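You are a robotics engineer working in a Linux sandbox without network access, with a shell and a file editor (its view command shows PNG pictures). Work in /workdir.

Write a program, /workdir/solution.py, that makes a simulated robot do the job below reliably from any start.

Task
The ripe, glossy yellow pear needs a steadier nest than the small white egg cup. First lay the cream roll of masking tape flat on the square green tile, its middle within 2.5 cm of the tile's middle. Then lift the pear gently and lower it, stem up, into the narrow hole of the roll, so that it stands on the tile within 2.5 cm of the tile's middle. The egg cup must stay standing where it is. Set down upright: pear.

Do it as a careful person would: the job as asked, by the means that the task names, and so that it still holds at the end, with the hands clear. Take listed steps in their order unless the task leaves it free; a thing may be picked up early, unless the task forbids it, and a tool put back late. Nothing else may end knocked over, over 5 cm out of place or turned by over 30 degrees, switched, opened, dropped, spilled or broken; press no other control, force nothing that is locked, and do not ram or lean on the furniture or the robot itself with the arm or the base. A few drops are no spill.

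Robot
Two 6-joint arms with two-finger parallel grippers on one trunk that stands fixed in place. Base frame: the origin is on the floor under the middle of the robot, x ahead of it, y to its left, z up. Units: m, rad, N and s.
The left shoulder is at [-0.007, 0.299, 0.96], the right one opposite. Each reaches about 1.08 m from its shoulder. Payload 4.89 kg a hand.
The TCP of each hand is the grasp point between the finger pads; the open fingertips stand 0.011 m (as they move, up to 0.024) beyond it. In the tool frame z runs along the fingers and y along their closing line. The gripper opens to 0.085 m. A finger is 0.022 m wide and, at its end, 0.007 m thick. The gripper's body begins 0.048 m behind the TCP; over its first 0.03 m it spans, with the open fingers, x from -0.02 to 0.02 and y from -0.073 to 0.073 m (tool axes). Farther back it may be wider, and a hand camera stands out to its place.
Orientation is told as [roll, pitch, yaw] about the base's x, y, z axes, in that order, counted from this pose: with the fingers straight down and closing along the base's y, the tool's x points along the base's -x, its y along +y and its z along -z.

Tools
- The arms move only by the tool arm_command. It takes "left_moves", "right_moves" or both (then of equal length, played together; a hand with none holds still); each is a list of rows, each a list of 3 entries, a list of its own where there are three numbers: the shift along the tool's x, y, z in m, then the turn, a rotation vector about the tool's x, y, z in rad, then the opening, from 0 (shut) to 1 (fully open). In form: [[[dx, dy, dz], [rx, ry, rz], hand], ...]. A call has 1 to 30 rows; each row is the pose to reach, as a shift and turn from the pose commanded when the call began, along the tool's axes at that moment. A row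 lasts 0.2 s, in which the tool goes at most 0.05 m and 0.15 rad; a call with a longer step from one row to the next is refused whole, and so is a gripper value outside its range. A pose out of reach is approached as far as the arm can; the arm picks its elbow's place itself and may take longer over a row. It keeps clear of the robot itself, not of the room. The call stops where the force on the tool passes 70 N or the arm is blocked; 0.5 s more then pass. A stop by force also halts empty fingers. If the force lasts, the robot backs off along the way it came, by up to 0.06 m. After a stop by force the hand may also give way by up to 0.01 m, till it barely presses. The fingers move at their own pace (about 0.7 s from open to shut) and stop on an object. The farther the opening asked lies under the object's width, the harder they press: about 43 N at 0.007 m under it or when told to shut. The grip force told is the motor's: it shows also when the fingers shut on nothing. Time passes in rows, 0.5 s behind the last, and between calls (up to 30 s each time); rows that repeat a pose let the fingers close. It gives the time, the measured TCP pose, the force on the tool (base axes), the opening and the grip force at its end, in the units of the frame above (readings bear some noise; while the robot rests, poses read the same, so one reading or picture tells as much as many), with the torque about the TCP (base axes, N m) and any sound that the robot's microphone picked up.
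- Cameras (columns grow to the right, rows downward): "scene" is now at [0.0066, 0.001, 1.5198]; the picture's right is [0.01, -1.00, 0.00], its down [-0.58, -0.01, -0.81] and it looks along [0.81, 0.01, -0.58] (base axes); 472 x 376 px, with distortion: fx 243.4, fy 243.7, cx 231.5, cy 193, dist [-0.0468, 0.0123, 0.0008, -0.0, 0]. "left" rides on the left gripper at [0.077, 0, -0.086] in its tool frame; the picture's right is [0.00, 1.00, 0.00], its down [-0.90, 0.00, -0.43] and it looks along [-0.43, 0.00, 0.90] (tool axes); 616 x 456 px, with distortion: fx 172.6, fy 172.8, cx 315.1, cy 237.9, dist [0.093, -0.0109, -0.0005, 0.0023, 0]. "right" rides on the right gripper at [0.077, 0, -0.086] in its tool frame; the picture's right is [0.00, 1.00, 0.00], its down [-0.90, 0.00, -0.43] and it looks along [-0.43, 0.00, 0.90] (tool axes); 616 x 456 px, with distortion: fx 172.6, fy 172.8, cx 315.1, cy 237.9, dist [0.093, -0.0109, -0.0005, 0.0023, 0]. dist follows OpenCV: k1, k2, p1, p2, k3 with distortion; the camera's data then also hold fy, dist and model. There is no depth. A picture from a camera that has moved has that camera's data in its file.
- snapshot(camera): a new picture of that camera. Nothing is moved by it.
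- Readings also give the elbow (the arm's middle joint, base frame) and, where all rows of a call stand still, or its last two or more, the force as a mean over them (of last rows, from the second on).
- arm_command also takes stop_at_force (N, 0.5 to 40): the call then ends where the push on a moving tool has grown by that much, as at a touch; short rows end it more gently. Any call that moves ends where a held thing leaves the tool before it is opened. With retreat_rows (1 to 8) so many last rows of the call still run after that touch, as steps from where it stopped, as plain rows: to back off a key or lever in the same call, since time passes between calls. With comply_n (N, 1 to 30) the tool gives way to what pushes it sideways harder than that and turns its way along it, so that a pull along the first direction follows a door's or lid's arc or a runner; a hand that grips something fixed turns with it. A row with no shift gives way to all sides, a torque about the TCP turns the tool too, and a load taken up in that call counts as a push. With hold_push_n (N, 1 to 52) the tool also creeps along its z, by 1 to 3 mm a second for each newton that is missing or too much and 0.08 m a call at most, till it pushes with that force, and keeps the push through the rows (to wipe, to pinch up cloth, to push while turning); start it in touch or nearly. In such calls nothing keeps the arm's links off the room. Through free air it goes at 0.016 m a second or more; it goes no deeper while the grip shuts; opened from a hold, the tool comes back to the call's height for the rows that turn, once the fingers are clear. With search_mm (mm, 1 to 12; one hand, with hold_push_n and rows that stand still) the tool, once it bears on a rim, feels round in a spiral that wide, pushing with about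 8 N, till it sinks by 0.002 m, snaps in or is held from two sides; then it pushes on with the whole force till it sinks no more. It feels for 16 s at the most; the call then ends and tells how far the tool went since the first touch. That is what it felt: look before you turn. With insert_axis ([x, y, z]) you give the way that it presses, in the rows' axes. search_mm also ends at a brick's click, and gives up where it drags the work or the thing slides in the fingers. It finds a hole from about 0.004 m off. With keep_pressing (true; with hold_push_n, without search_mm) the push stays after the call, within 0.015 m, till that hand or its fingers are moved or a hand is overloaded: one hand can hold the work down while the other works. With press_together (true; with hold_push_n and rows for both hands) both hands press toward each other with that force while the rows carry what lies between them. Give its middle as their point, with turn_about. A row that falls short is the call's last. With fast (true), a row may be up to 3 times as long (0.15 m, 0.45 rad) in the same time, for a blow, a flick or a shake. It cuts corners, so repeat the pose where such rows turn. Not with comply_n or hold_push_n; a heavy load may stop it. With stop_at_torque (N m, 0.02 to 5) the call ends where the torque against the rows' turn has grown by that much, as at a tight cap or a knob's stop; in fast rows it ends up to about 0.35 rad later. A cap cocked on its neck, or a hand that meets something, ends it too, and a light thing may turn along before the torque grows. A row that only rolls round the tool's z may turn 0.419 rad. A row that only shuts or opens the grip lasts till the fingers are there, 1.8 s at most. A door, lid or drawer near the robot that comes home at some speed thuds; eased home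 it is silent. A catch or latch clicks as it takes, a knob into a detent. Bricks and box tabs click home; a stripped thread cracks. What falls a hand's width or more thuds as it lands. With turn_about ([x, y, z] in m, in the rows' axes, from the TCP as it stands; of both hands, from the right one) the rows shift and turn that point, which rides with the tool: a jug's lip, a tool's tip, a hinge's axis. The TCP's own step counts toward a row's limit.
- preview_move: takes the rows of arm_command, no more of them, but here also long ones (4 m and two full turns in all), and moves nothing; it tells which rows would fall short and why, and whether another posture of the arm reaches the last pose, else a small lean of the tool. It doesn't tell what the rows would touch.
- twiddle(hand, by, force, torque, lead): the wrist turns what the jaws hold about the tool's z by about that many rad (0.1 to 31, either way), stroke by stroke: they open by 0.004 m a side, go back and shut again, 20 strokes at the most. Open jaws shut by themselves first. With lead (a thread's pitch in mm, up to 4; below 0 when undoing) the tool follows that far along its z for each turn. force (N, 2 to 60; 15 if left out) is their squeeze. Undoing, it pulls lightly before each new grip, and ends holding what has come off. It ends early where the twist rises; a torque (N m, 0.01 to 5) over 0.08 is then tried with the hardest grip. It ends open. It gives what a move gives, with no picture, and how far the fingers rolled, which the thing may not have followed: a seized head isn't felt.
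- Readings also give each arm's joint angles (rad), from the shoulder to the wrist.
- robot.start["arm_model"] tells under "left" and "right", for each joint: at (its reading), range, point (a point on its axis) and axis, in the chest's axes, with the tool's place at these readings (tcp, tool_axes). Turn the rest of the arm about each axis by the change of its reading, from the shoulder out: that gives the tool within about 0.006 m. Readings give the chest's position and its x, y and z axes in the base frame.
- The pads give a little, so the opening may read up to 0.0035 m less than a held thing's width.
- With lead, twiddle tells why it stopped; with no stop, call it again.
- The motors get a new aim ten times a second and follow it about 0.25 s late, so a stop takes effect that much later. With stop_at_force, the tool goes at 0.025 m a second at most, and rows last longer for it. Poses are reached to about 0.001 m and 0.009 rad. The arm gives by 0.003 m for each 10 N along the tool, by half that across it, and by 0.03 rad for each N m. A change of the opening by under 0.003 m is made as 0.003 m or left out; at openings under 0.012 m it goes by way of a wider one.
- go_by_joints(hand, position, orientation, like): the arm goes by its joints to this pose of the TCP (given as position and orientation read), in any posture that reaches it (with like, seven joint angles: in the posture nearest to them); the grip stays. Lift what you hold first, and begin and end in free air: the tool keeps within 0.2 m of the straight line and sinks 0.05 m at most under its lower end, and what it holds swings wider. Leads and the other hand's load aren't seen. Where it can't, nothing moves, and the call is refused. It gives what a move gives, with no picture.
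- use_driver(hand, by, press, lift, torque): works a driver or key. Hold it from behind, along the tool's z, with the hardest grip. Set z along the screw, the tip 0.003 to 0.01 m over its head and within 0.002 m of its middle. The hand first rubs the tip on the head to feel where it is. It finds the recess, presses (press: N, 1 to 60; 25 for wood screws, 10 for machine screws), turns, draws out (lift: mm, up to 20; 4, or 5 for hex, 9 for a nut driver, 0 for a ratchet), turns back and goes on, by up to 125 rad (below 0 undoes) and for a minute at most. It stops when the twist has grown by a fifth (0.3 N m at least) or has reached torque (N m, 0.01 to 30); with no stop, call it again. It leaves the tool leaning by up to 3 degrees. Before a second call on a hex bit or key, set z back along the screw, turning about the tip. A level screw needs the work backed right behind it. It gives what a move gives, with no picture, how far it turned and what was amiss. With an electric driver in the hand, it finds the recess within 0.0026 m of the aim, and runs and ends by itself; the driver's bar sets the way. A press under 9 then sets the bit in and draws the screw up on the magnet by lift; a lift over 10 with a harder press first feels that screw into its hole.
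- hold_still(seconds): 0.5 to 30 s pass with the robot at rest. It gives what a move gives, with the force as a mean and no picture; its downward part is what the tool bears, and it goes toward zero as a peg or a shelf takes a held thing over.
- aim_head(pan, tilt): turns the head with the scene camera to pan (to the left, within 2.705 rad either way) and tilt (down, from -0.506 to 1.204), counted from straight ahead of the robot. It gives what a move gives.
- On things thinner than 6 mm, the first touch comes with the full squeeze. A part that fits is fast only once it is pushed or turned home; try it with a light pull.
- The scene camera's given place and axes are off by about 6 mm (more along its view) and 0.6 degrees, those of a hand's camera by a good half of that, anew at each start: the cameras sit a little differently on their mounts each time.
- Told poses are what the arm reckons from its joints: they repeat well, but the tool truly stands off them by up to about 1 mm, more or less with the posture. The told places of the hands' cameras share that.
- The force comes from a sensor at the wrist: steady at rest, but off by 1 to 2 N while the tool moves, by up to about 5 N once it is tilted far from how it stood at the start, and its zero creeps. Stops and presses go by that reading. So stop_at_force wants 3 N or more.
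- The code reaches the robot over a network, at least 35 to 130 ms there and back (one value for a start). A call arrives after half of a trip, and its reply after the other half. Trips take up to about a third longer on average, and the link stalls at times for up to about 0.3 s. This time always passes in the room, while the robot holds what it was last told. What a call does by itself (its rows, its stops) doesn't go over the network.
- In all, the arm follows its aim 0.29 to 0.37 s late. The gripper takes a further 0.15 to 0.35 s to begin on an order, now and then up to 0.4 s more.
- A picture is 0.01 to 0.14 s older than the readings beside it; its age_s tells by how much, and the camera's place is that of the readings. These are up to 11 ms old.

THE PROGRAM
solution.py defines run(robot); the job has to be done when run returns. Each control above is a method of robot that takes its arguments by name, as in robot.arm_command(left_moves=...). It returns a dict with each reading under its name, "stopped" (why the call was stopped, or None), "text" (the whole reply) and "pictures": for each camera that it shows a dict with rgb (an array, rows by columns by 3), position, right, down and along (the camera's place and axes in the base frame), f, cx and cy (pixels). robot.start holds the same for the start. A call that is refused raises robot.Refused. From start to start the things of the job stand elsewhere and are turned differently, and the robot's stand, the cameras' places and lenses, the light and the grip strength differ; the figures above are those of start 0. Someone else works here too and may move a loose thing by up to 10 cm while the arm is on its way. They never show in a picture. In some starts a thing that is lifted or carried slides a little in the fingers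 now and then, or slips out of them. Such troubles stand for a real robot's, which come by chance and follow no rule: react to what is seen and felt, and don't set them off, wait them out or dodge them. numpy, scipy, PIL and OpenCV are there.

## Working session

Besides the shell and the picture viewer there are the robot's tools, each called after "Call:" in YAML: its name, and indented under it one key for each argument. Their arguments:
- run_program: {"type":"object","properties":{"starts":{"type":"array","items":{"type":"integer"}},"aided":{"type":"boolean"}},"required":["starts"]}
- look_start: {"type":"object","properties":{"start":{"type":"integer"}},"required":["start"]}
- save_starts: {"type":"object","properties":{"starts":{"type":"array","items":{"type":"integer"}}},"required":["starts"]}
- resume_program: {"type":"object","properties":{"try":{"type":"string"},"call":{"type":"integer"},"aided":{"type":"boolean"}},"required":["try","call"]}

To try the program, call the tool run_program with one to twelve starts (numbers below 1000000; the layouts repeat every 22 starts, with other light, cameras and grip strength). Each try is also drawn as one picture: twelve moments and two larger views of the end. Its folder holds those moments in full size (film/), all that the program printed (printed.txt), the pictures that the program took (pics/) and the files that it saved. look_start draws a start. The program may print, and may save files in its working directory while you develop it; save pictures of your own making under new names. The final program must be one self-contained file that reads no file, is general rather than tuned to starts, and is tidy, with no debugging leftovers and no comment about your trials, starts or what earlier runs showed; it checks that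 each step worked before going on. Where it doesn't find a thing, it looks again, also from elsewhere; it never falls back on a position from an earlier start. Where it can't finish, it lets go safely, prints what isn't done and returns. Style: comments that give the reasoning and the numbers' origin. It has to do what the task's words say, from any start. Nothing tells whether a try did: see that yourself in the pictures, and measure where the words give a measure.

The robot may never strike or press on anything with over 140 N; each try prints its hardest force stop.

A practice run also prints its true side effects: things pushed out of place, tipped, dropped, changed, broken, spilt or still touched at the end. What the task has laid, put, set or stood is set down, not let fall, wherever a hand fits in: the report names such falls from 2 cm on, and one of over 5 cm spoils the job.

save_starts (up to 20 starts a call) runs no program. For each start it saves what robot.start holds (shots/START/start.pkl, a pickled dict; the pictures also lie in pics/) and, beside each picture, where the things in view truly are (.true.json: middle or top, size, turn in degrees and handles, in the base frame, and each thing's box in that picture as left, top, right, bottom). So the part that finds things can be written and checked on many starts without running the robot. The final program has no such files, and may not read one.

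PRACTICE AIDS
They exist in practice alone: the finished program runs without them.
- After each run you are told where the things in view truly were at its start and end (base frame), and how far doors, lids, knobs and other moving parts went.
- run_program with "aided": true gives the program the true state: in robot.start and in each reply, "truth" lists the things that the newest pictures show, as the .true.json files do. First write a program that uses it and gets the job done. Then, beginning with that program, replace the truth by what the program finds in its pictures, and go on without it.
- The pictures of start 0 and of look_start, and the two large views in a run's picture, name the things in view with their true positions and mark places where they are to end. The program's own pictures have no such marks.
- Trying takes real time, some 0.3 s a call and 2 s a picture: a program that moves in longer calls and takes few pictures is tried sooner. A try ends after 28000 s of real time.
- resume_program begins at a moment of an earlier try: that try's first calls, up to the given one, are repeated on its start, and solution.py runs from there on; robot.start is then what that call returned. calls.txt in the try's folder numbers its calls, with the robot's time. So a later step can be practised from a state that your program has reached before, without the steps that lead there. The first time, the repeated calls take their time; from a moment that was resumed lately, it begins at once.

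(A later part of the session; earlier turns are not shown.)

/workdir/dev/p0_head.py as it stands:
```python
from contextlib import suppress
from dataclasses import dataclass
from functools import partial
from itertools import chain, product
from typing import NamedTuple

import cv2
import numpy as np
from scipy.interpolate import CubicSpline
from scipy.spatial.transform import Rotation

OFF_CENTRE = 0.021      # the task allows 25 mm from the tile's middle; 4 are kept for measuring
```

Call:
run_program:
  starts: [42,43,44,45]
  aided: true

```text
start 42: the program ran to its end; ended at 188 s after 92 calls; force stops 0; side effects: none; picture: runs/025_start42/film.png
truly, at the start (base frame, m): masking tape roll middle [0.696, 0.275, 0.947], turned 0.0 degrees; wall tile middle [0.752, -0.055, 0.924], turned 92.0 degrees; pear middle [1.037, -0.429, 1.028], turned 49.0 degrees; egg cup middle [1.04, -0.425, 0.951], turned 48.0 degrees
truly, at the end (base frame, m): masking tape roll middle [0.742, -0.058, 0.953], turned -12.0 degrees; wall tile middle [0.752, -0.055, 0.924], turned 92.0 degrees; pear middle [0.74, -0.058, 0.977], turned 86.0 degrees; egg cup middle [1.04, -0.425, 0.951], turned 48.0 degrees
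truly, parts that move: tap spout turns from -45 (shut) to 50 (open) degrees: 0 at the start, 0 to 0 on the way, 0 at the end; tap lever turns from 0 (shut) to 28 (open) degrees: -0 at the start, -0 to -0 on the way, -0 at the end; upper sink drawer slides from 0 (shut) to 380 (open) mm: 0 at the start, 0 to 0 on the way, 0 at the end; kettle lid turns from 0 (shut) to 82 (open) degrees: -0 at the start, -0 to -0 on the way, -0 at the end
Done: the pear stands in the roll on the tile.

start 43: the program ran to its end; ended at 294 s after 148 calls; force stops 0; side effects: none; picture: runs/025_start43/film.png
truly, at the start (base frame, m): masking tape roll middle [0.696, 0.275, 0.947], turned 0.0 degrees; wall tile middle [0.742, -0.044, 0.926], turned 104.0 degrees; pear middle [0.878, -0.227, 1.028], turned 136.0 degrees; egg cup middle [0.874, -0.223, 0.951], turned 136.0 degrees
truly, at the end (base frame, m): masking tape roll middle [0.74, -0.044, 0.955], turned -34.0 degrees; wall tile middle [0.742, -0.044, 0.926], turned 104.0 degrees; pear middle [0.744, -0.045, 0.98], turned 137.0 degrees; egg cup middle [0.875, -0.223, 0.951], turned 136.0 degrees
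truly, parts that move: tap spout turns from -45 (shut) to 50 (open) degrees: 0 at the start, 0 to 0 on the way, 0 at the end; tap lever turns from 0 (shut) to 28 (open) degrees: -0 at the start, -0 to -0 on the way, -0 at the end; upper sink drawer slides from 0 (shut) to 380 (open) mm: 0 at the start, 0 to 0 on the way, 0 at the end
Setback: no finger can get behind the pear.
Setback: no finger can get behind the pear.
Setback: no finger can get behind the pear.
Setback: no finger can get behind the pear.
Setback: no finger can get behind the pear.
Setback: no finger can get behind the pear.
Setback: no finger can get behind the pear.
Setback: no finger can get behind the pear.
Setback: no finger can get behind the pear.
Setback: no finger can get behind the pear.
Not done: the pear isn't upright in the roll.

start 44: the program ran to its end; ended at 350 s after 161 calls; force stops 0; side effects: none; picture: runs/025_start44/film.png
truly, at the start (base frame, m): masking tape roll middle [0.696, 0.225, 0.947], turned 0.0 degrees; wall tile middle [0.698, -0.194, 0.924], turned 167.0 degrees; pear middle [0.816, -0.199, 1.028], turned -46.0 degrees; egg cup middle [0.82, -0.203, 0.951], turned -47.0 degrees; steel scourer middle [0.784, 0.12, 0.942]
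truly, at the end (base frame, m): masking tape roll middle [0.678, -0.199, 0.953], turned 21.0 degrees; wall tile middle [0.698, -0.194, 0.924], turned 167.0 degrees; pear middle [0.677, -0.2, 0.979], turned -36.0 degrees; egg cup middle [0.82, -0.202, 0.951], turned -46.0 degrees
truly, parts that move: tap spout turns from -45 (shut) to 50 (open) degrees: 0 at the start, 0 to 0 on the way, 0 at the end; tap lever turns from 0 (shut) to 28 (open) degrees: -0 at the start, -0 to -0 on the way, -0 at the end; upper sink drawer slides from 0 (shut) to 380 (open) mm: 0 at the start, 0 to 0 on the way, 0 at the end
Setback: no finger can get behind the roll.
Setback: no finger can get behind the roll.
Setback: no finger can get behind the roll.
Setback: no finger can get behind the roll.
Setback: no finger can get behind the roll.
Setback: no finger can get behind the roll.
Setback: no finger can get behind the roll.
Setback: no finger can get behind the roll.
Not done: the roll and the pear aren't at the tile's middle.

start 45: the program ran to its end; ended at 146 s after 75 calls; force stops 0; side effects: none; picture: runs/025_start45/film.png
truly, at the start (base frame, m): masking tape roll middle [0.646, 0.225, 0.947], turned 0.0 degrees; wall tile middle [0.812, -0.168, 0.924], turned 111.0 degrees; pear middle [1.028, -0.194, 1.028], turned 11.0 degrees; egg cup middle [1.033, -0.193, 0.951], turned 11.0 degrees
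truly, at the end (base frame, m): masking tape roll middle [0.807, -0.167, 0.953], turned -7.0 degrees; wall tile middle [0.812, -0.168, 0.924], turned 111.0 degrees; pear middle [0.807, -0.169, 0.977], turned 13.0 degrees; egg cup middle [1.033, -0.192, 0.951], turned 11.0 degrees
truly, parts that move: tap spout turns from -45 (shut) to 50 (open) degrees: 0 at the start, 0 to 0 on the way, 0 at the end; upper sink drawer slides from 0 (shut) to 380 (open) mm: 0 at the start, 0 to 0 on the way, 0 at the end; tap lever turns from 0 (shut) to 28 (open) degrees: -0 at the start, -0 to -0 on the way, -0 at the end
Done: the pear stands in the roll on the tile.
```

```bash
cd /workdir/runs; for s in 42 43 44 45; do echo == $s; sed -n '/FAULT/,$p' 025_start$s/log.txt | grep -E 'truth|fit Neck|push|PRINT|feel<set' | uniq | head -22 | sed -E 's/stopped in row.*/STOP/' | cut -c1-150; done
```

```text
== 42
63 t123 R feel<set_down<bad_set_down<deliver n15 [0.753, -0.054, 1.005] [0.08, -0.42, 0.25] F [-0.5, -0.6, -1.8] w 0.0601 15.4 
64 t125 R feel<set_down<bad_set_down<deliver n4 [0.752, -0.054, 1.0] [0.08, -0.42, 0.25] F [-0.4, -0.1, -1.8] w 0.0601 15.9 
      truth masking tape roll [0.747, -0.057, 0.953] 0
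      truth pear [0.748, -0.06, 0.978] 10
      fit Neck [0.748, -0.061, 0.977] [1.0, 1.0, 0.68] err [-0.0, -1.2, -0.8] tilt 14:10
      fit Neck [0.748, -0.061, 0.977] [1.0, 1.0, 0.64] err [0.2, -1.3, -1.0] tilt 14:10
      fit Neck [0.748, -0.061, 0.977] [1.0, 1.0, 0.68] err [0.0, -1.2, -0.9] tilt 14:10
      fit Neck [0.748, -0.061, 0.977] [1.0, 1.0, 0.68] err [-0.0, -1.2, -0.8] tilt 14:10
      fit Neck [0.748, -0.061, 0.977] [1.0, 1.0, 0.68] err [0.0, -1.2, -0.8] tilt 14:10
      fit Neck [0.748, -0.061, 0.977] [1.0, 1.0, 0.67] err [0.4, -1.2, -1.0] tilt 14:10
      fit Neck [0.744, -0.059, 0.979] [0.9, 0.14, 0.09] err [-4.3, 0.6, 1.2] tilt 10:10
      fit Neck [0.741, -0.058, 0.972] [0.24, 0.52, 0.23] err [-6.7, 2.1, -6.4] tilt 15:10
      fit Neck [0.748, -0.061, 0.977] [1.0, 1.0, 0.64] err [0.2, -1.3, -1.1] tilt 14:10
78 t147 R grip<push<right_pear n1 [0.71, -0.115, 1.082] [-0.0, -0.8, 1.01] F [-0.3, -0.6, -1.8] w 0.0 18.4 
79 t152 R move<go<push<right_pear n15 [0.803, -0.072, 1.093] [0.0, -0.0, 1.31] F [0.0, 0.2, 0.1] w 0.0 18.7 
80 t158 R feel<push<right_pear n24 [0.803, -0.071, 1.022] [0.0, -0.0, 1.31] F [-0.2, -0.3, 0.5] w 0.0 18.6 
81 t163 R feel<push<right_pear n23 [0.769, -0.063, 1.023] [0.0, -0.0, 1.31] F [1.3, -0.3, 0.5] w 0.0 19.0 
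82 t166 R move<push<right_pear n10 [0.781, -0.066, 1.092] [0.0, -0.0, 1.31] F [0.3, -0.2, -0.3] w 0.0 18.3 
83 t168 R grip<push<right_pear n1 [0.781, -0.066, 1.092] [0.0, -0.0, 1.31] F [0.3, 0.0, -0.3] w 0.0853 0.0 
      truth masking tape roll [0.742, -0.058, 0.953] 0
      truth pear [0.74, -0.058, 0.977] 0
      fit Neck [0.74, -0.059, 0.976] [0.96, 1.0, 0.8] err [0.2, -1.3, -0.8] tilt 5:0
== 43
61 t126 R feel<set_down<bad_set_down<deliver n15 [0.748, -0.04, 1.006] [0.0, -0.14, 0.3] F [-1.0, 0.4, -2.9] w 0.0616 19.5 
62 t127 R feel<set_down<bad_set_down<deliver n4 [0.748, -0.041, 1.0] [0.0, -0.14, 0.3] F [0.2, 0.4, -2.1] w 0.0616 19.8 
      truth masking tape roll [0.74, -0.044, 0.955] 2
      truth pear [0.744, -0.045, 0.98] 16
      fit Neck [0.746, -0.045, 0.98] [1.0, 1.0, 0.94] err [2.0, 0.2, -0.2] tilt 20:16
PRINT Setback: no finger can get behind the pear.
      fit Neck [0.746, -0.045, 0.98] [1.0, 0.99, 0.92] err [2.0, 0.0, -0.3] tilt 20:16
PRINT Setback: no finger can get behind the pear.
      fit Neck [0.746, -0.045, 0.98] [0.94, 1.0, 0.9] err [1.8, -0.1, -0.3] tilt 20:16
PRINT Setback: no finger can get behind the pear.
      fit Neck [0.746, -0.045, 0.98] [1.0, 1.0, 0.98] err [1.7, -0.0, -0.1] tilt 20:16
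PRINT Setback: no finger can get behind the pear.
      fit Neck [0.745, -0.045, 0.98] [1.0, 1.0, 0.95] err [1.4, 0.1, -0.1] tilt 20:16
PRINT Setback: no finger can get behind the pear.
      fit Neck [0.746, -0.045, 0.98] [1.0, 0.98, 0.95] err [2.0, -0.0, -0.3] tilt 21:16
PRINT Setback: no finger can get behind the pear.
      fit Neck [0.746, -0.045, 0.98] [1.0, 1.0, 0.96] err [2.2, -0.1, -0.2] tilt 20:16
PRINT Setback: no finger can get behind the pear.
      fit Neck [0.746, -0.045, 0.98] [1.0, 1.0, 0.96] err [1.7, -0.1, -0.1] tilt 20:16
PRINT Setback: no finger can get behind the pear.
      fit Neck [0.746, -0.045, 0.98] [1.0, 1.0, 0.91] err [1.8, 0.3, -0.3] tilt 21:16
PRINT Setback: no finger can get behind the pear.
== 44
61 t119 R feel<set_down<bad_set_down<deliver n15 [0.696, -0.194, 1.005] [-0.09, -0.42, 0.15] F [0.8, 1.0, -1.2] w 0.0614 19.2 
62 t121 R feel<set_down<bad_set_down<deliver n4 [0.696, -0.194, 0.999] [-0.09, -0.42, 0.15] F [0.4, 1.0, -1.8] w 0.0614 18.7 
      truth pear [0.706, -0.195, 0.979] 40
      fit Neck [0.703, -0.195, 0.981] [1.0, 1.0, 0.99] err [-2.7, -0.2, 1.5] tilt 38:40
75 t142 R grip<push<right_pear n1 [0.649, -0.247, 1.084] [-0.0, -0.8, 0.84] F [1.3, 1.5, 1.3] w 0.0 29.1 
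76 t149 R move<go<push<right_pear n30 [0.752, -0.204, 1.09] [0.0, -0.16, -1.07] F [-0.2, 0.0, -0.3] w 0.0 28.5 
77 t152 R move<go<push<right_pear n12 [0.778, -0.194, 1.092] [0.0, -0.0, -1.54] F [-0.6, 0.5, 0.2] w 0.0 29.0 
78 t158 R feel<push<right_pear n24 [0.778, -0.193, 1.022] [0.0, -0.0, -1.54] F [-0.2, -0.3, -0.1] w 0.0 28.9 
79 t164 R feel<push<right_pear n30 [0.733, -0.194, 1.022] [0.0, -0.0, -1.54] F [0.5, 0.3, 0.2] w 0.0 28.7 
80 t167 R feel<push<right_pear n9 [0.719, -0.195, 1.023] [0.0, -0.0, -1.54] F [0.2, 0.3, -0.4] w 0.0 28.8 
81 t170 R move<push<right_pear n10 [0.731, -0.194, 1.092] [0.0, -0.0, -1.54] F [-0.5, -0.2, -0.4] w 0.0 28.8 
82 t172 R grip<push<right_pear n1 [0.731, -0.194, 1.092] [0.0, -0.0, -1.55] F [-0.1, -0.2, -0.5] w 0.0848 0.1 
      truth masking tape roll [0.684, -0.199, 0.953] 0
      truth pear [0.685, -0.199, 0.98] 17
      fit Neck [0.682, -0.199, 0.981] [1.0, 0.96, 0.82] err [-3.1, -0.1, 0.6] tilt 16:17
91 t192 R grip<push<right_pear n1 [0.636, -0.251, 1.082] [-0.0, -0.8, 0.84] F [0.9, 1.7, 1.4] w 0.0 25.9 
92 t196 R move<go<push<right_pear n17 [0.743, -0.208, 1.093] [-0.0, 0.0, 1.42] F [-0.7, 0.6, -0.2] w 0.0 26.3 
93 t201 R feel<push<right_pear n24 [0.743, -0.208, 1.023] [0.0, 0.0, 1.42] F [-0.2, 0.2, 0.1] w 0.0 26.4 
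94 t207 R feel<push<right_pear n25 [0.707, -0.203, 1.023] [-0.0, 0.0, 1.42] F [0.2, 0.5, -0.2] w 0.0 26.9 
95 t210 R move<push<right_pear n10 [0.719, -0.204, 1.092] [-0.0, 0.0, 1.42] F [-0.7, 0.1, -1.0] w 0.0 26.4 
96 t212 R grip<push<right_pear n1 [0.719, -0.204, 1.092] [-0.0, 0.0, 1.42] F [-0.5, 0.0, -0.6] w 0.0848 0.1 
      truth masking tape roll [0.678, -0.199, 0.953] 0
== 45
60 t118 R feel<set_down<bad_set_down<deliver n15 [0.812, -0.165, 1.005] [-0.0, -0.39, 0.2] F [-0.5, 0.6, -1.1] w 0.0621 15.3 
61 t119 R feel<set_down<bad_set_down<deliver n4 [0.812, -0.165, 1.0] [-0.0, -0.39, 0.2] F [-0.6, 0.4, -0.8] w 0.0621 16.1 
      truth masking tape roll [0.807, -0.167, 0.953] 0
      truth pear [0.807, -0.169, 0.977] 5
      fit Neck [0.805, -0.17, 0.979] [0.99, 0.98, 0.68] err [-1.9, -1.0, 1.7] tilt 7:5
      fit Neck [0.814, -0.168, 0.975] [0.55, 0.71, 0.67] err [6.9, 1.4, -2.0] tilt 14:5
      fit Neck [0.805, -0.17, 0.979] [0.99, 0.98, 0.72] err [-1.9, -1.0, 1.7] tilt 7:5
      fit Neck [0.805, -0.17, 0.979] [0.99, 0.98, 0.73] err [-1.8, -1.0, 1.7] tilt 6:5
      fit Neck [0.805, -0.17, 0.978] [1.0, 0.98, 0.73] err [-1.7, -1.0, 1.4] tilt 7:5
      fit Neck [0.812, -0.166, 0.97] [0.1, 0.39, 0.85] err [5.1, 2.7, -6.8] tilt 26:5
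      fit Neck [0.808, -0.171, 0.98] [0.99, 0.85, 0.24] err [0.6, -2.2, 3.4] tilt 6:5
      fit Neck [0.807, -0.17, 0.98] [0.86, 0.95, 0.27] err [0.3, -1.3, 3.1] tilt 6:5
      fit Neck [0.806, -0.17, 0.978] [1.0, 0.96, 0.69] err [-1.4, -1.0, 0.7] tilt 6:5
PRINT Done: the pear stands in the roll on the tile.
```

```bash
cd /workdir; ls; ls dev; cat dev/build.sh; wc -l dev/p*.py
```

```text
__pycache__
dev
pics
runs
shots
solution.py
start0
V.py
a.jpg
a.png
build.sh
cam.py
data.py
lib0.py
m0.jpg
m1.jpg
mont.py
p0_head.py
p1_v1.py
p1_vision.py
p2_arm.py
p2_v1.py
p3_job.py
p3_job_v1.py
p9_dev.py
slides.py
summ.py
t1.py
t10.py
t11.py
t2.py
t20.py
t21.py
t22.py
t3.py
t4.py
t5.py
t6.py
t7.py
t8.py
t9.py
tab.py
x_slide.py
#!/bin/bash
cd /workdir/dev
if [ "$1" = final ]; then cat p0_head.py p1_vision.py p2_arm.py p3_job.py > ../solution.py
else cat p0_head.py p1_vision.py p2_arm.py p3_job.py p9_dev.py > ../solution.py; fi
if [ -n "$1" ] && [ "$1" != final ]; then sed -i "s/^FAULT = None/FAULT = '$1'/" ../solution.py; fi
python3 -m py_compile ../solution.py && wc -l ../solution.py
    12 dev/p0_head.py
   410 dev/p1_v1.py
   423 dev/p1_vision.py
   143 dev/p2_arm.py
   129 dev/p2_v1.py
   606 dev/p3_job.py
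   454 dev/p3_job_v1.py
    92 dev/p9_dev.py
  2269 total
```

```bash
cd /workdir/dev; cat p0_head.py p1_vision.py
```

```text
from contextlib import suppress
from dataclasses import dataclass
from functools import partial
from itertools import chain, product
from typing import NamedTuple

import cv2
import numpy as np
from scipy.interpolate import CubicSpline
from scipy.spatial.transform import Rotation

OFF_CENTRE = 0.021      # the task allows 25 mm from the tile's middle; 4 are kept for measuring
UP = np.array([0.0, 0.0, 1.0])


def unit(v):
    return v / np.linalg.norm(v, axis=-1, keepdims=True)


def turn(rotvec):
    return Rotation.from_rotvec(rotvec).as_matrix()


def tipping(axis):
    """The shortest rotation that takes the vertical onto `axis`."""
    return Rotation.align_vectors([axis], [UP])[0].as_matrix()


def apart(a, b):
    """Distance of two points in plan view."""
    return float(np.hypot(*(a - b)[:2]))


class Pose(NamedTuple):
    """A place and its axes (columns) in the base frame."""
    at: np.ndarray
    axes: np.ndarray

    def point(self, local):
        return self.at + np.asarray(local) @ self.axes.T

    def __matmul__(self, local):
        return Pose(self.point(local.at), self.axes @ local.axes)

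    def inverse(self):
        return Pose(-self.at @ self.axes, self.axes.T)

    def shifted(self, by):
        return Pose(self.at + by, self.axes)

    def nudged(self, step):
        """Shifted along the base's axes and turned about its own."""
        return Pose(self.at + step[:3], self.axes @ turn(step[3:]))

    @property
    def tilt(self):
        return float(np.arccos(np.clip(self.axes[2, 2], -1, 1)))


# ---------------------------------------------------------------- pictures

class View:
    """One picture with its camera. `mount` is the camera's seating error (shift and
    rotation vector in its own axes), shared by all its views and refined in place."""

    def __init__(self, picture, mount):
        self.mount = mount
        self.told = Pose(np.array(picture["position"], float),
                         np.array([picture[k] for k in ("right", "down", "along")], float).T)
        self.focal = np.array([picture["f"], picture.get("fy", picture["f"])], float)
        self.centre = np.array([picture["cx"], picture["cy"]], float)
        self.dist = np.array(picture.get("dist", np.zeros(5)), float)
        # The darker half of any picture here is grey (worktop, floor, gripper), so it gives
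        # the colour cast. The offset of 8 counts keeps grain in dark parts from looking coloured.
        rgb = cv2.GaussianBlur(picture["rgb"].astype(np.float32), (0, 0), 0.7) + 8
        self.level = float(np.median(rgb[..., 1]))
        grey = rgb[rgb[..., 1] <= self.level]
        self.rgb = (rgb / np.median(grey / grey[:, 1:2], axis=0)).astype(np.float32)

    def camera(self, mount=None):
        mount = self.mount if mount is None else mount
        return self.told @ Pose(mount[:3], turn(mount[3:]))

    def pixels(self, points, mount=None):
        """Where points of the base frame show; NaN for those outside the lens's field."""
        camera = self.camera(mount)
        seen = (points - camera.at) @ camera.axes
        x, y = (seen[:, :2] / np.maximum(seen[:, 2:], 1e-3)).T
        k1, k2, p1, p2, k3 = self.dist
        r2 = x * x + y * y
        radial = np.where(r2 < 4.5, 1 + r2 * (k1 + r2 * (k2 + r2 * k3)), np.nan)
        bent = np.c_[x * radial + 2 * p1 * x * y + p2 * (r2 + 2 * x * x),
                     y * radial + 2 * p2 * x * y + p1 * (r2 + 2 * y * y)]
        return bent * self.focal + self.centre

    def rays(self, pixels):
        flat = ((pixels - self.centre) / self.focal).reshape(-1, 1, 2)
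        flat = cv2.undistortPoints(flat, np.eye(3), self.dist).reshape(-1, 2)
        return unit(np.c_[flat, np.ones(len(flat))] @ self.camera().axes.T)

    def at_height(self, rays, height):
        """Where these rays meet a level plane; far off if they never do."""
        eye = self.camera().at
        length = (height - eye[2]) / rays[..., 2:]
        return eye + rays * np.where(length > 0, length, 10.0)

    def sample(self, pixels):
        pixels = pixels.astype(np.float32)
        return cv2.remap(self.rgb, pixels[..., 0], pixels[..., 1], cv2.INTER_CUBIC,
                         borderMode=cv2.BORDER_REPLICATE)


def hues(rgb):
    """Red and blue against green, as log ratios: these don't change with the brightness."""
    log = np.log(np.maximum(rgb, 1))
    return log[..., 0] - log[..., 1], log[..., 2] - log[..., 1]


# Each thing is a rigid model about its own middle. `outline(eye)` gives the points of its
# outline as seen from `eye`, with the direction of the edge and the outward direction there.
# `guesses` gives likely poses for a patch of its colour.
# `contrast` weighs red, green and blue into a value that falls by at least `step` (as a share
# of the picture's level) across that outline. `wobble` is the tilt (rad) to reckon with.
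# Sizes are measured on the things themselves, in close pictures.

class Roll:
    name = "roll"
    radius, hole, height = 0.0522, 0.0390, 0.050
    rise, span, wobble, least_support = 0.025, 0.11, 0.04, 0.55
    contrast, step = (1.0, 0.0, 0.0), 0.25

    @staticmethod
    def coloured(rgb, level, slack=0.0):
        red, blue = hues(rgb)
        cream = (blue < -0.11 + 3 * slack) & (rgb[..., 1] > (1.2 - 4 * slack) * level)
        glaring = rgb[..., 1] > 205
        return (cream | glaring) & (blue > -0.42) & (abs(red - 0.01) < 0.075 + slack / 2)

    @classmethod
    def outline(cls, eye):
        angle = np.linspace(0, 2 * np.pi, 72, endpoint=False)
        out = np.c_[np.cos(angle), np.sin(angle), 0 * angle]
        along, top = np.cross(UP, out), UP * cls.height / 2
        # Where the wall faces the camera its lower rim bounds the roll, elsewhere its upper.
        rim = out * cls.radius + np.where((out @ eye > cls.radius)[:, None], -top, top)
        parts = [(rim, along, out), ((out * cls.hole + top)[::2], along[::2], -out[::2])]
        away = np.hypot(*eye[:2])
        if away > 1.5 * cls.radius:
            for sign in (-1, 1):
                a = np.arctan2(eye[1], eye[0]) + sign * np.arccos(cls.radius / away)
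                side = np.tile([np.cos(a), np.sin(a), 0.0], (6, 1))
                line = side * cls.radius + np.linspace(-0.8, 0.8, 6)[:, None] * top
                parts.append((line, np.tile(UP, (6, 1)), side))
        return [np.vstack(part) for part in zip(*parts)]

    @classmethod
    def guesses(cls, view, border, height):
        points = view.at_height(border, height)
        middle = cv2.minEnclosingCircle(points[:, :2].astype(np.float32))[0]
        return [Pose(np.array([*middle, height]), np.eye(3))]


class Tile:
    name = "tile"
    side, height = 0.100, 0.008
    rise, span, wobble, least_support = 0.004, 0.12, 0.02, 0.17
    contrast, step = (-1.0, 1.0, 0.0), 0.08

    @staticmethod
    def coloured(rgb, level, slack=0.0):
        red, blue = hues(rgb)
        return (red < -0.13 + slack) & (abs(blue + 0.22) < 0.18 + slack) & (rgb[..., 1] > 0.6 * level)

    @classmethod
    def outline(cls, eye):
        out = np.repeat([[1.0, 0, 0], [0, 1, 0], [-1, 0, 0], [0, -1, 0]], 20, axis=0)
        along, top = np.cross(UP, out), UP * cls.height / 2
        points = (out + along * np.tile(np.linspace(-0.9, 0.9, 20), 4)[:, None]) * cls.side / 2
        return points + np.where((out @ eye > cls.side / 2)[:, None], -top, top), along, out

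    @classmethod
    def guesses(cls, view, border, height):
        """One corner may be all that shows, so try squares that share a corner with the patch."""
        points, poses = view.at_height(border, height), []
        for yaw in np.arange(0, np.pi / 2, 0.08):
            axes = turn(UP * yaw)
            low, high = np.percentile(points @ axes, [1, 99], axis=0)
            poses += [Pose(axes @ [x, y, height], axes)
                      for x in (low[0] + cls.side / 2, high[0] - cls.side / 2)
                      for y in (low[1] + cls.side / 2, high[1] - cls.side / 2)]
        return likeliest(view, cls, poses, 3)


def lathe(profile):
    """Surface points and normals of the solid that a (radius, height) profile sweeps out."""
    profile = np.array(profile)
    arc = np.r_[0, np.cumsum(np.linalg.norm(np.diff(profile, axis=0), axis=1))]
    curve, steps = CubicSpline(arc, profile), np.linspace(0, arc[-1], 90)
    angle = np.linspace(0, 2 * np.pi, 120, endpoint=False)

    def sweep(r, h):
        return np.c_[np.outer(r, np.cos(angle)).ravel(), np.outer(r, np.sin(angle)).ravel(),
                     np.repeat(h, len(angle))]

    dr, dh = unit(curve(steps, 1)).T
    return sweep(*curve(steps).T), sweep(dh, -dr)


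class Pear:
    name = "pear"
    height, radius, belly = 0.097, 0.034, -0.017      # the belly is widest below the middle
    rise, span, wobble, least_support = 0.108, 0.085, 0.25, 0.6      # it rises so in the egg cup
    contrast, step = (0.65, 0.65, -1.0), 0.2
    points, normals = lathe([
        (0.0080, -0.0495), (0.0200, -0.0478), (0.0278, -0.0399), (0.0323, -0.0301),
        (0.0339, -0.0210), (0.0334, -0.0107), (0.0305, 0.0), (0.0257, 0.0100), (0.0206, 0.0200),
        (0.0170, 0.0300), (0.0136, 0.0400), (0.0105, 0.0460), (0.0050, 0.0485)])

    @staticmethod
    def coloured(rgb, level, slack=0.0):
        red, blue = hues(rgb)
        # The glossy skin pales where it mirrors the window, so the brighter, the less yellow.
        limit = np.interp(rgb[..., 1], (140, 235), (-0.45, -0.2))
        bright = rgb[..., 1] > (0.8 - 7 * slack) * level
        yellow = (blue < limit + 2.5 * slack) & (abs(red - 0.06) < 0.13 + slack) & bright
        # Pure glare passes at an edge only: in a patch it would join the pear to the white cup.
        return yellow | ((rgb[..., 1] > 225) & (slack > 0))

    @classmethod
    def outline(cls, eye):
        rays = unit(cls.points - eye)
        grazed = np.flatnonzero(abs((rays * cls.normals).sum(1)) < 0.04)
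        grazed = grazed[::max(1, len(grazed) // 100)]
        return cls.points[grazed], np.cross(rays[grazed], cls.normals[grazed]), cls.normals[grazed]

    @classmethod
    def guesses(cls, view, border, height):
        """The widest circle within the patch is the belly, and its size tells its distance.
        The tip lies on the ray farthest from it, either nearer to the camera or farther off."""
        eye, middle = view.camera().at, unit(border.mean(0))
        inner = unit(np.vstack([middle + share * (border - middle) for share in (0.05, 0.2, 0.35)]))
        angles = np.arccos(np.clip(inner @ border.T, -1, 1))
        best = angles.min(1).argmax()
        belly = eye + inner[best] * cls.radius / np.sin(max(angles[best].min(), 1e-3))
        tip, length = border[angles[best].argmax()], cls.height / 2 - cls.belly
        foot = eye + tip * ((belly - eye) @ tip) - belly
        along = np.sqrt(max(length ** 2 - foot @ foot, 0))
        axes = [UP, unit(foot + tip * along), unit(foot - tip * along)]
        level = view.at_height(inner[best], height + cls.belly) - UP * cls.belly
        # Glare may hide half of the patch, so upright poses round about are tried as well.
        steps = np.linspace(-0.8, 0.8, 7) * cls.radius
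        around = [Pose(level + (x, y, 0), np.eye(3)) for x, y in product(steps, steps)]
        return likeliest(view, cls, around, 2) + [Pose(belly - a * cls.belly, tipping(a)) for a in axes]


class Neck(Pear):
    """What shows of the pear once it stands in the roll."""
    points, normals = (part[Pear.points[:, 2] > 0.008] for part in (Pear.points, Pear.normals))


class Edges(NamedTuple):
    """Outline points of a model, the edges found for them, and how many were looked for."""
    local: np.ndarray
    normal: np.ndarray
    found: np.ndarray
    sought: int


def find_edges(view, thing, pose, reach):
    """Search across the predicted outline, `reach` pixels to either side, for the real one."""
    local, along, out = thing.outline(pose.inverse().point(view.camera().at))
    pixels = view.pixels(pose.point(local))
    tangent = view.pixels(pose.point(local + 1e-4 * along)) - pixels
    outward = view.pixels(pose.point(local + 1e-4 * out)) - pixels
    normal = tangent[:, ::-1] * (1, -1) / (np.linalg.norm(tangent, axis=1, keepdims=True) + 1e-12)
    normal *= np.sign((normal * outward).sum(1, keepdims=True))
    inside = (pixels > 3) & (pixels < np.array(view.rgb.shape[1::-1]) - 4) & np.isfinite(normal)
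    sought, inside = len(local), inside.all(1)
    local, normal, pixels = local[inside], normal[inside], pixels[inside]
    if not len(local):
        return Edges(local, normal, pixels, sought)

    # Samples lie half a pixel apart. The fall is taken over 2 px, and the thing's own colour
    # is asked for 2 px inside it, with some slack as colours bleed across an edge.
    offsets = np.arange(-2 * round(reach) - 4, 2 * round(reach) + 5) / 2
    colours = view.sample(pixels[:, None] + offsets[:, None] * normal[:, None])
    value = colours @ thing.contrast / view.level
    fall = value[:, :-4] - value[:, 4:]
    before, here, after = fall[:, 1:-3], fall[:, 2:-2], fall[:, 3:-1]
    offsets = offsets[4:-4]
    fits = (here >= before) & (here > after) & (here > thing.step / 2)
    fits &= thing.coloured(colours[:, :-8], view.level, slack=0.045)
    merit = np.where(fits, np.sqrt(abs(here)) / (1 + (offsets / reach) ** 2), 0)
    rows = np.flatnonzero(merit.max(1) > 0)
    best = merit[rows].argmax(1)
    before, here, after = before[rows, best], here[rows, best], after[rows, best]
    shift = offsets[best] + 0.25 * (after - before) / (2 * here - before - after)
    return Edges(local[rows], normal[rows], pixels[rows] + shift[:, None] * normal[rows], sought)


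def misfit(view, edges, pose, mount=None):
    """How many pixels each edge lies outside the model's outline."""
    gap = ((edges.found - view.pixels(pose.point(edges.local), mount)) * edges.normal).sum(1)
    return np.nan_to_num(gap, nan=50.0)


def support(view, thing, pose, within=None):
    """The share of the outline that the picture bears out, to 1.5 px or 2 % of the thing's size."""
    within = within or max(1.5, 0.02 * size_in(view, thing, pose))
    edges = find_edges(view, thing, pose, within + 1.5)
    good = abs(misfit(view, edges, pose)) < within
    if thing is Tile:
        # A straight side leaves the tile free to slide along it: both directions must show.
        lengthwise = abs(edges.local[:, 0]) > abs(edges.local[:, 1])
        return 2 * min(np.sum(good & lengthwise), np.sum(good & ~lengthwise)) / edges.sought
    return np.sum(good) / max(edges.sought, 1)


def likeliest(view, thing, poses, count):
    """Those of these rough poses whose outlines come nearest to edges in the picture."""
    within = max(3.0, 0.05 * size_in(view, thing, poses[0]))
    return sorted(poses, key=lambda pose: -support(view, thing, pose, within))[:count]


def size_in(view, thing, pose):
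    """The thing's size in the picture, in pixels."""
    return view.focal[0] * thing.span / np.linalg.norm(pose.at - view.camera().at)


class Sighting(NamedTuple):
    """A thing, a guess of its pose, the doubt in that guess (sideways, height, tilt), its views."""
    thing: type
    guess: Pose
    doubt: tuple
    views: list

    @property
    def spread(self):
        # Only the tile looks different when it is spun about its own axis.
        sideways, height, tilt = self.doubt
        return [sideways, sideways, height, tilt, tilt, 1.0 if self.thing is Tile else 1e-6]


# A hand camera's seating is off by some 3 mm and 0.35 degrees (robot's data).
MOUNT_DOUBT = np.array([0.003, 0.003, 0.004, 0.006, 0.006, 0.006])


def fit(sightings, reaches=(12, 6, 3, 2), mount=None):
    """Fit the models to their outlines in all views and return the poses. With `mount`, the
    seating of the one camera that took these views is fitted along with them, in place."""
    count = 6 * len(sightings)
    spread = np.concatenate([s.spread for s in sightings] + [MOUNT_DOUBT] * (mount is not None))
    x = np.r_[np.zeros(count), [] if mount is None else mount]

    def poses(x):
        return [s.guess.nudged(x[6 * i:6 * i + 6]) for i, s in enumerate(sightings)]

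    for reach in reaches:
        found = [(i, view, find_edges(view, s.thing, pose, reach))
                 for i, (s, pose) in enumerate(zip(sightings, poses(x))) for view in s.views]

        def gaps(x):
            now, seating = poses(x), None if mount is None else x[count:]
            return np.concatenate([misfit(view, edges, now[i], seating) for i, view, edges in found])

        for _ in range(3):
            gap = gaps(x)
            slope = np.array([(gaps(x + 1e-3 * step) - gap) / 1e-3 for step in np.diag(spread)]).T
            # Cauchy weights let hidden or foreign edges drop out. Neighbouring points share
            # their errors, so each counts as good to 1.5 px only.
            weight = 1 / (1 + (gap / (0.35 * reach)) ** 2) / 1.5 ** 2
            x = x - spread * np.linalg.solve(slope.T * weight @ slope + np.eye(len(x)),
                                             slope.T @ (weight * gap) + x / spread)
        if mount is not None:
            mount[:] = x[count:]
    return poses(x)


def track(view, thing, guess, slack):
    """The thing's pose in one view, from a guess, and the support for it."""
    size = size_in(view, thing, guess)
    reaches = [np.clip(size * share, 2, 30) for share in (0.2, 0.15, 0.1, 0.06, 0.04, 0.025)]
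    pose = fit([Sighting(thing, guess, slack, [view])], reaches)[0]
    return pose, support(view, thing, pose)


def agreed(thing, guesses, doubt, views):
    """The pose that all these views bear out best, and its support in each."""
    best, most = None, [-1]
    for guess in guesses:
        pose = fit([Sighting(thing, guess, doubt, views)], (14, 10, 6, 4, 3))[0]
        shares = [support(view, thing, pose) for view in views]
        if np.mean(shares) > np.mean(most):
            best, most = pose, shares
        if min(most) > 0.8:
            break
    return best, most


def patches(view, thing, height):
    """The borders, as rays, of patches of the thing's colour, those nearest its size first."""
    mask = thing.coloured(view.rgb, view.level).astype(np.uint8)
    mask = cv2.morphologyEx(mask, cv2.MORPH_OPEN, np.ones((3, 3), np.uint8))
    found = []
    for contour in cv2.findContours(mask, cv2.RETR_EXTERNAL, cv2.CHAIN_APPROX_NONE)[0]:
        if cv2.contourArea(cv2.convexHull(contour)) < 25:
            continue
        border = view.rays(contour[::len(contour) // 150 + 1, 0].astype(float))
        at = view.at_height(unit(border.mean(0)), height)
        across = np.arccos(np.clip(border @ border.T, -1, 1).min())
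        ratio = across * np.linalg.norm(at - view.camera().at) / thing.span
        if 0.2 < ratio < 3 and 0.3 < at[0] and np.hypot(*at[:2]) < 1.5:
            found.append((abs(np.log(ratio)), border))
    return [border for _, border in sorted(found, key=lambda patch: patch[0])[:6]]


def detect(view, thing, height, height_doubt, near=None):
    """The thing's pose in one view, or None. With `near` it is sought within 16 cm of that pose
    (a loose thing may be moved by 10 cm), and may be largely hidden; else it must show well."""
    def plausible(pose, margin):
        return (abs(pose.at[2] - height) < 2 * height_doubt + margin
                and (near is None or apart(pose.at, near.at) < 0.145 + margin))

    others = (guess for border in patches(view, thing, height)
              for guess in thing.guesses(view, border, height))
    best, needed = None, 0.6 if near is None else thing.least_support
    for guess in chain([] if near is None else [near], others):
        if plausible(guess, 0.05):
            pose, share = track(view, thing, guess, (0.03, height_doubt, thing.wobble))
            if share >= needed and plausible(pose, 0.015):
                # A later guess has to be clearly better, as the earlier ones are the likelier.
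                best, needed = pose, share + 0.05
                if share > 0.8:
                    break
    return best
```

```bash
cd /workdir/dev; cat p2_arm.py
```

```text
# ---------------------------------------------------------------- arms

FULL_OPENING, GRIP_STEP = 0.085, 0.0032        # the jaws make no step under 3 mm
PAD_CORNER = np.array([0.011, 0, 0.018])       # at the pear's width, on the camera's side; tool axes
WRIST_TWIST = 2.85                             # the last joint turns 3.05 rad either way
# Link lengths of the robot's arm model. The arm is used up to 9 mm short of straight.
UPPER_ARM, FOREARM, STRETCH = 0.425, 0.392, 0.808
WRIST_OFFSET, WRIST_LINK, WRIST_TO_TCP = 0.134, 0.100, 0.242
# Spheres (x, y, z, radius; tool axes) that cover the gripper's body, its camera and the wrist.
HAND = np.array([(0, -0.05, -0.065, 0.025), (0, 0.05, -0.065, 0.025), (0, 0, -0.08, 0.032),
                 (0, 0, -0.12, 0.045), (0, 0, -0.18, 0.045), (0, 0, -WRIST_TO_TCP, 0.06),
                 (0.078, -0.015, -0.10, 0.028), (0.078, 0.015, -0.10, 0.028)])


class Setback(Exception):
    """A step didn't work out, but the job can be taken up again after a fresh look."""


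class Post(NamedTuple):
    """Something that stands on the worktop, as an upright cylinder."""
    top: np.ndarray
    radius: float


def cheapest(options):
    return min(options, key=lambda option: option[0])


def attitude(yaw, lean, side=0.0):
    """Tool axes: fingers down, then swung forward by `lean`, sideways by `side`, and turned left."""
    return Rotation.from_euler("ZXY", (yaw, side, -lean)).as_matrix() @ np.diag([-1.0, 1.0, -1.0])


def angles(axes):
    """The yaw, lean and side of these tool axes."""
    yaw, side, pitch = Rotation.from_matrix(axes @ attitude(0, 0)).as_euler("ZXY")
    return np.array([yaw, -pitch, side])


def rotvec(axes):
    return Rotation.from_matrix(axes).as_rotvec()


def between(start, end, pace, eased=True):
    """Poses along the straight way, at most `pace` metres and 0.09 rad apart, so that 30 rows
    stay under half a turn. The yaw goes by way of 0, as the wrist has a stop at the back."""
    shift, swing = end.at - start.at, angles(end.axes) - angles(start.axes)
    steps = max(np.linalg.norm(shift) / pace, np.linalg.norm(swing) / 0.09, 0.5)
    shares = np.linspace(0, 1, int(np.ceil(steps * (1.5 if eased else 1))) + 1)[1:]
    if eased:
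        shares = shares ** 2 * (3 - 2 * shares)
    first = angles(start.axes)
    return [Pose(start.at + share * shift, attitude(*(first + share * swing))) for share in shares]


def clearance(spheres, posts, floor):
    """The least gap between these spheres and the posts or a level floor."""
    centres, radii = spheres[:, :3], spheres[:, 3]
    gaps = [centres[:, 2] - floor]
    for top, radius in posts:
        beside = np.hypot(*(centres - top)[:, :2].T) - radius
        above = centres[:, 2] - top[2]
        gaps.append(np.hypot(np.maximum(beside, 0), np.maximum(above, 0)))
    return float((np.min(gaps, axis=0) - radii).min())


class Arm:
    """One arm with its gripper and camera."""

    def __init__(self, robot, side):
        self.robot, self.side, self.reading = robot, side, robot.start
        self.sign = 1 if side == "left" else -1
        self.shoulder = np.add(robot.start["chest position"], robot.start["arm_model"][side]["point"][0])
        # Rows count from the commanded pose, which the readings only scatter around.
        self.aim, self.opening = self.pose, min(self.read("width"), FULL_OPENING)
        self.mount, self.calibrated = np.zeros(6), False

    def read(self, name):
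        return self.reading[f"{self.side}_{name}"]

    @property
    def pose(self):
        axes = Rotation.from_euler("xyz", self.read("orientation")).as_matrix() @ attitude(0, 0)
        return Pose(np.array(self.read("position"), float), axes)

    def look(self):
        return View(self.robot.snapshot(camera=self.side)["pictures"][self.side], self.mount)

    def bearing(self, point):
        """The shoulder's pan that brings the wrist over a point; the wrist sits on the inner side."""
        out = point - self.shoulder
        aside = np.arcsin(min(WRIST_OFFSET / np.hypot(*out[:2]), 1))
        return np.arctan2(out[1], out[0]) + self.sign * aside

    def limbs(self, pose, opening):
        """Spheres that cover the arm from the forearm on, and how much reach it has to spare."""
        wrist = pose.point((0, 0, -WRIST_TO_TCP))
        pan = self.bearing(wrist)
        across = np.array([-np.sin(pan), np.cos(pan), 0])
        link = wrist + WRIST_LINK * unit(np.cross(across, pose.axes[:, 2]))
        end = link + self.sign * WRIST_OFFSET * across
        length, ahead = np.linalg.norm(end - self.shoulder), unit(end - self.shoulder)
        along = (UPPER_ARM ** 2 - FOREARM ** 2 + length ** 2) / (2 * length)
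        rise = np.sqrt(max(UPPER_ARM ** 2 - along ** 2, 0))
        elbow = self.shoulder + along * ahead + rise * np.cross(ahead, across)
        arm = [link, (link + end) / 2] + [end + share * (elbow - end) for share in (0, 0.2, 0.4, 0.6)]
        fingers = [(0, side * (opening / 2 + out), z, radius) for side in (-1, 1)
                   for out, z, radius in ((0.003, 0.008, 0.012), (0.012, -0.025, 0.018))]
        hand = np.vstack([fingers, HAND])
        spheres = np.vstack([np.c_[pose.point(hand[:, :3]), hand[:, 3]], np.c_[arm, np.full(6, 0.06)]])
        return spheres, STRETCH - length

    def play(self, path, **options):
        """Go through these poses, one a row. Tells whether the arm came to the end of them."""
        for first in range(0, len(path), 30):
            poses = path[first:first + 30]
            steps = [self.aim.inverse() @ pose for pose in poses]
            rows = [[step.at.tolist(), rotvec(step.axes).tolist(), self.opening / FULL_OPENING]
                    for step in steps]
            self.reading = self.robot.arm_command(**{f"{self.side}_moves": rows}, **options)
            off = self.pose.inverse() @ poses[-1]
            miss = max(np.linalg.norm(off.at), 0.1 * np.linalg.norm(rotvec(off.axes)))
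            self.aim = self.pose if self.reading["stopped"] or miss > 0.003 else poses[-1]
            if self.reading["stopped"] or miss > 0.012:
                return False
        return True

    def move(self, *poses, pace=0.045):
        legs = zip((self.aim,) + poses, poses)
        if not self.play([pose for start, end in legs for pose in between(start, end, pace)]):
            raise Setback(f"the {self.side} arm fell short ({self.reading['stopped'] or 'no reach'})")

    def feel(self, pose, force, pace):
        """Move towards a pose until something pushes back. Tells whether something did.
        A stop comes 0.25 s late and the arm gives 0.3 mm a newton, so each millimetre of
        `pace` adds some 4 N."""
        return not self.play(between(self.aim, pose, pace, eased=False), stop_at_force=force)

    def grip(self, opening):
        self.opening = float(np.clip(opening, 0, FULL_OPENING))
        self.play([self.aim])
```

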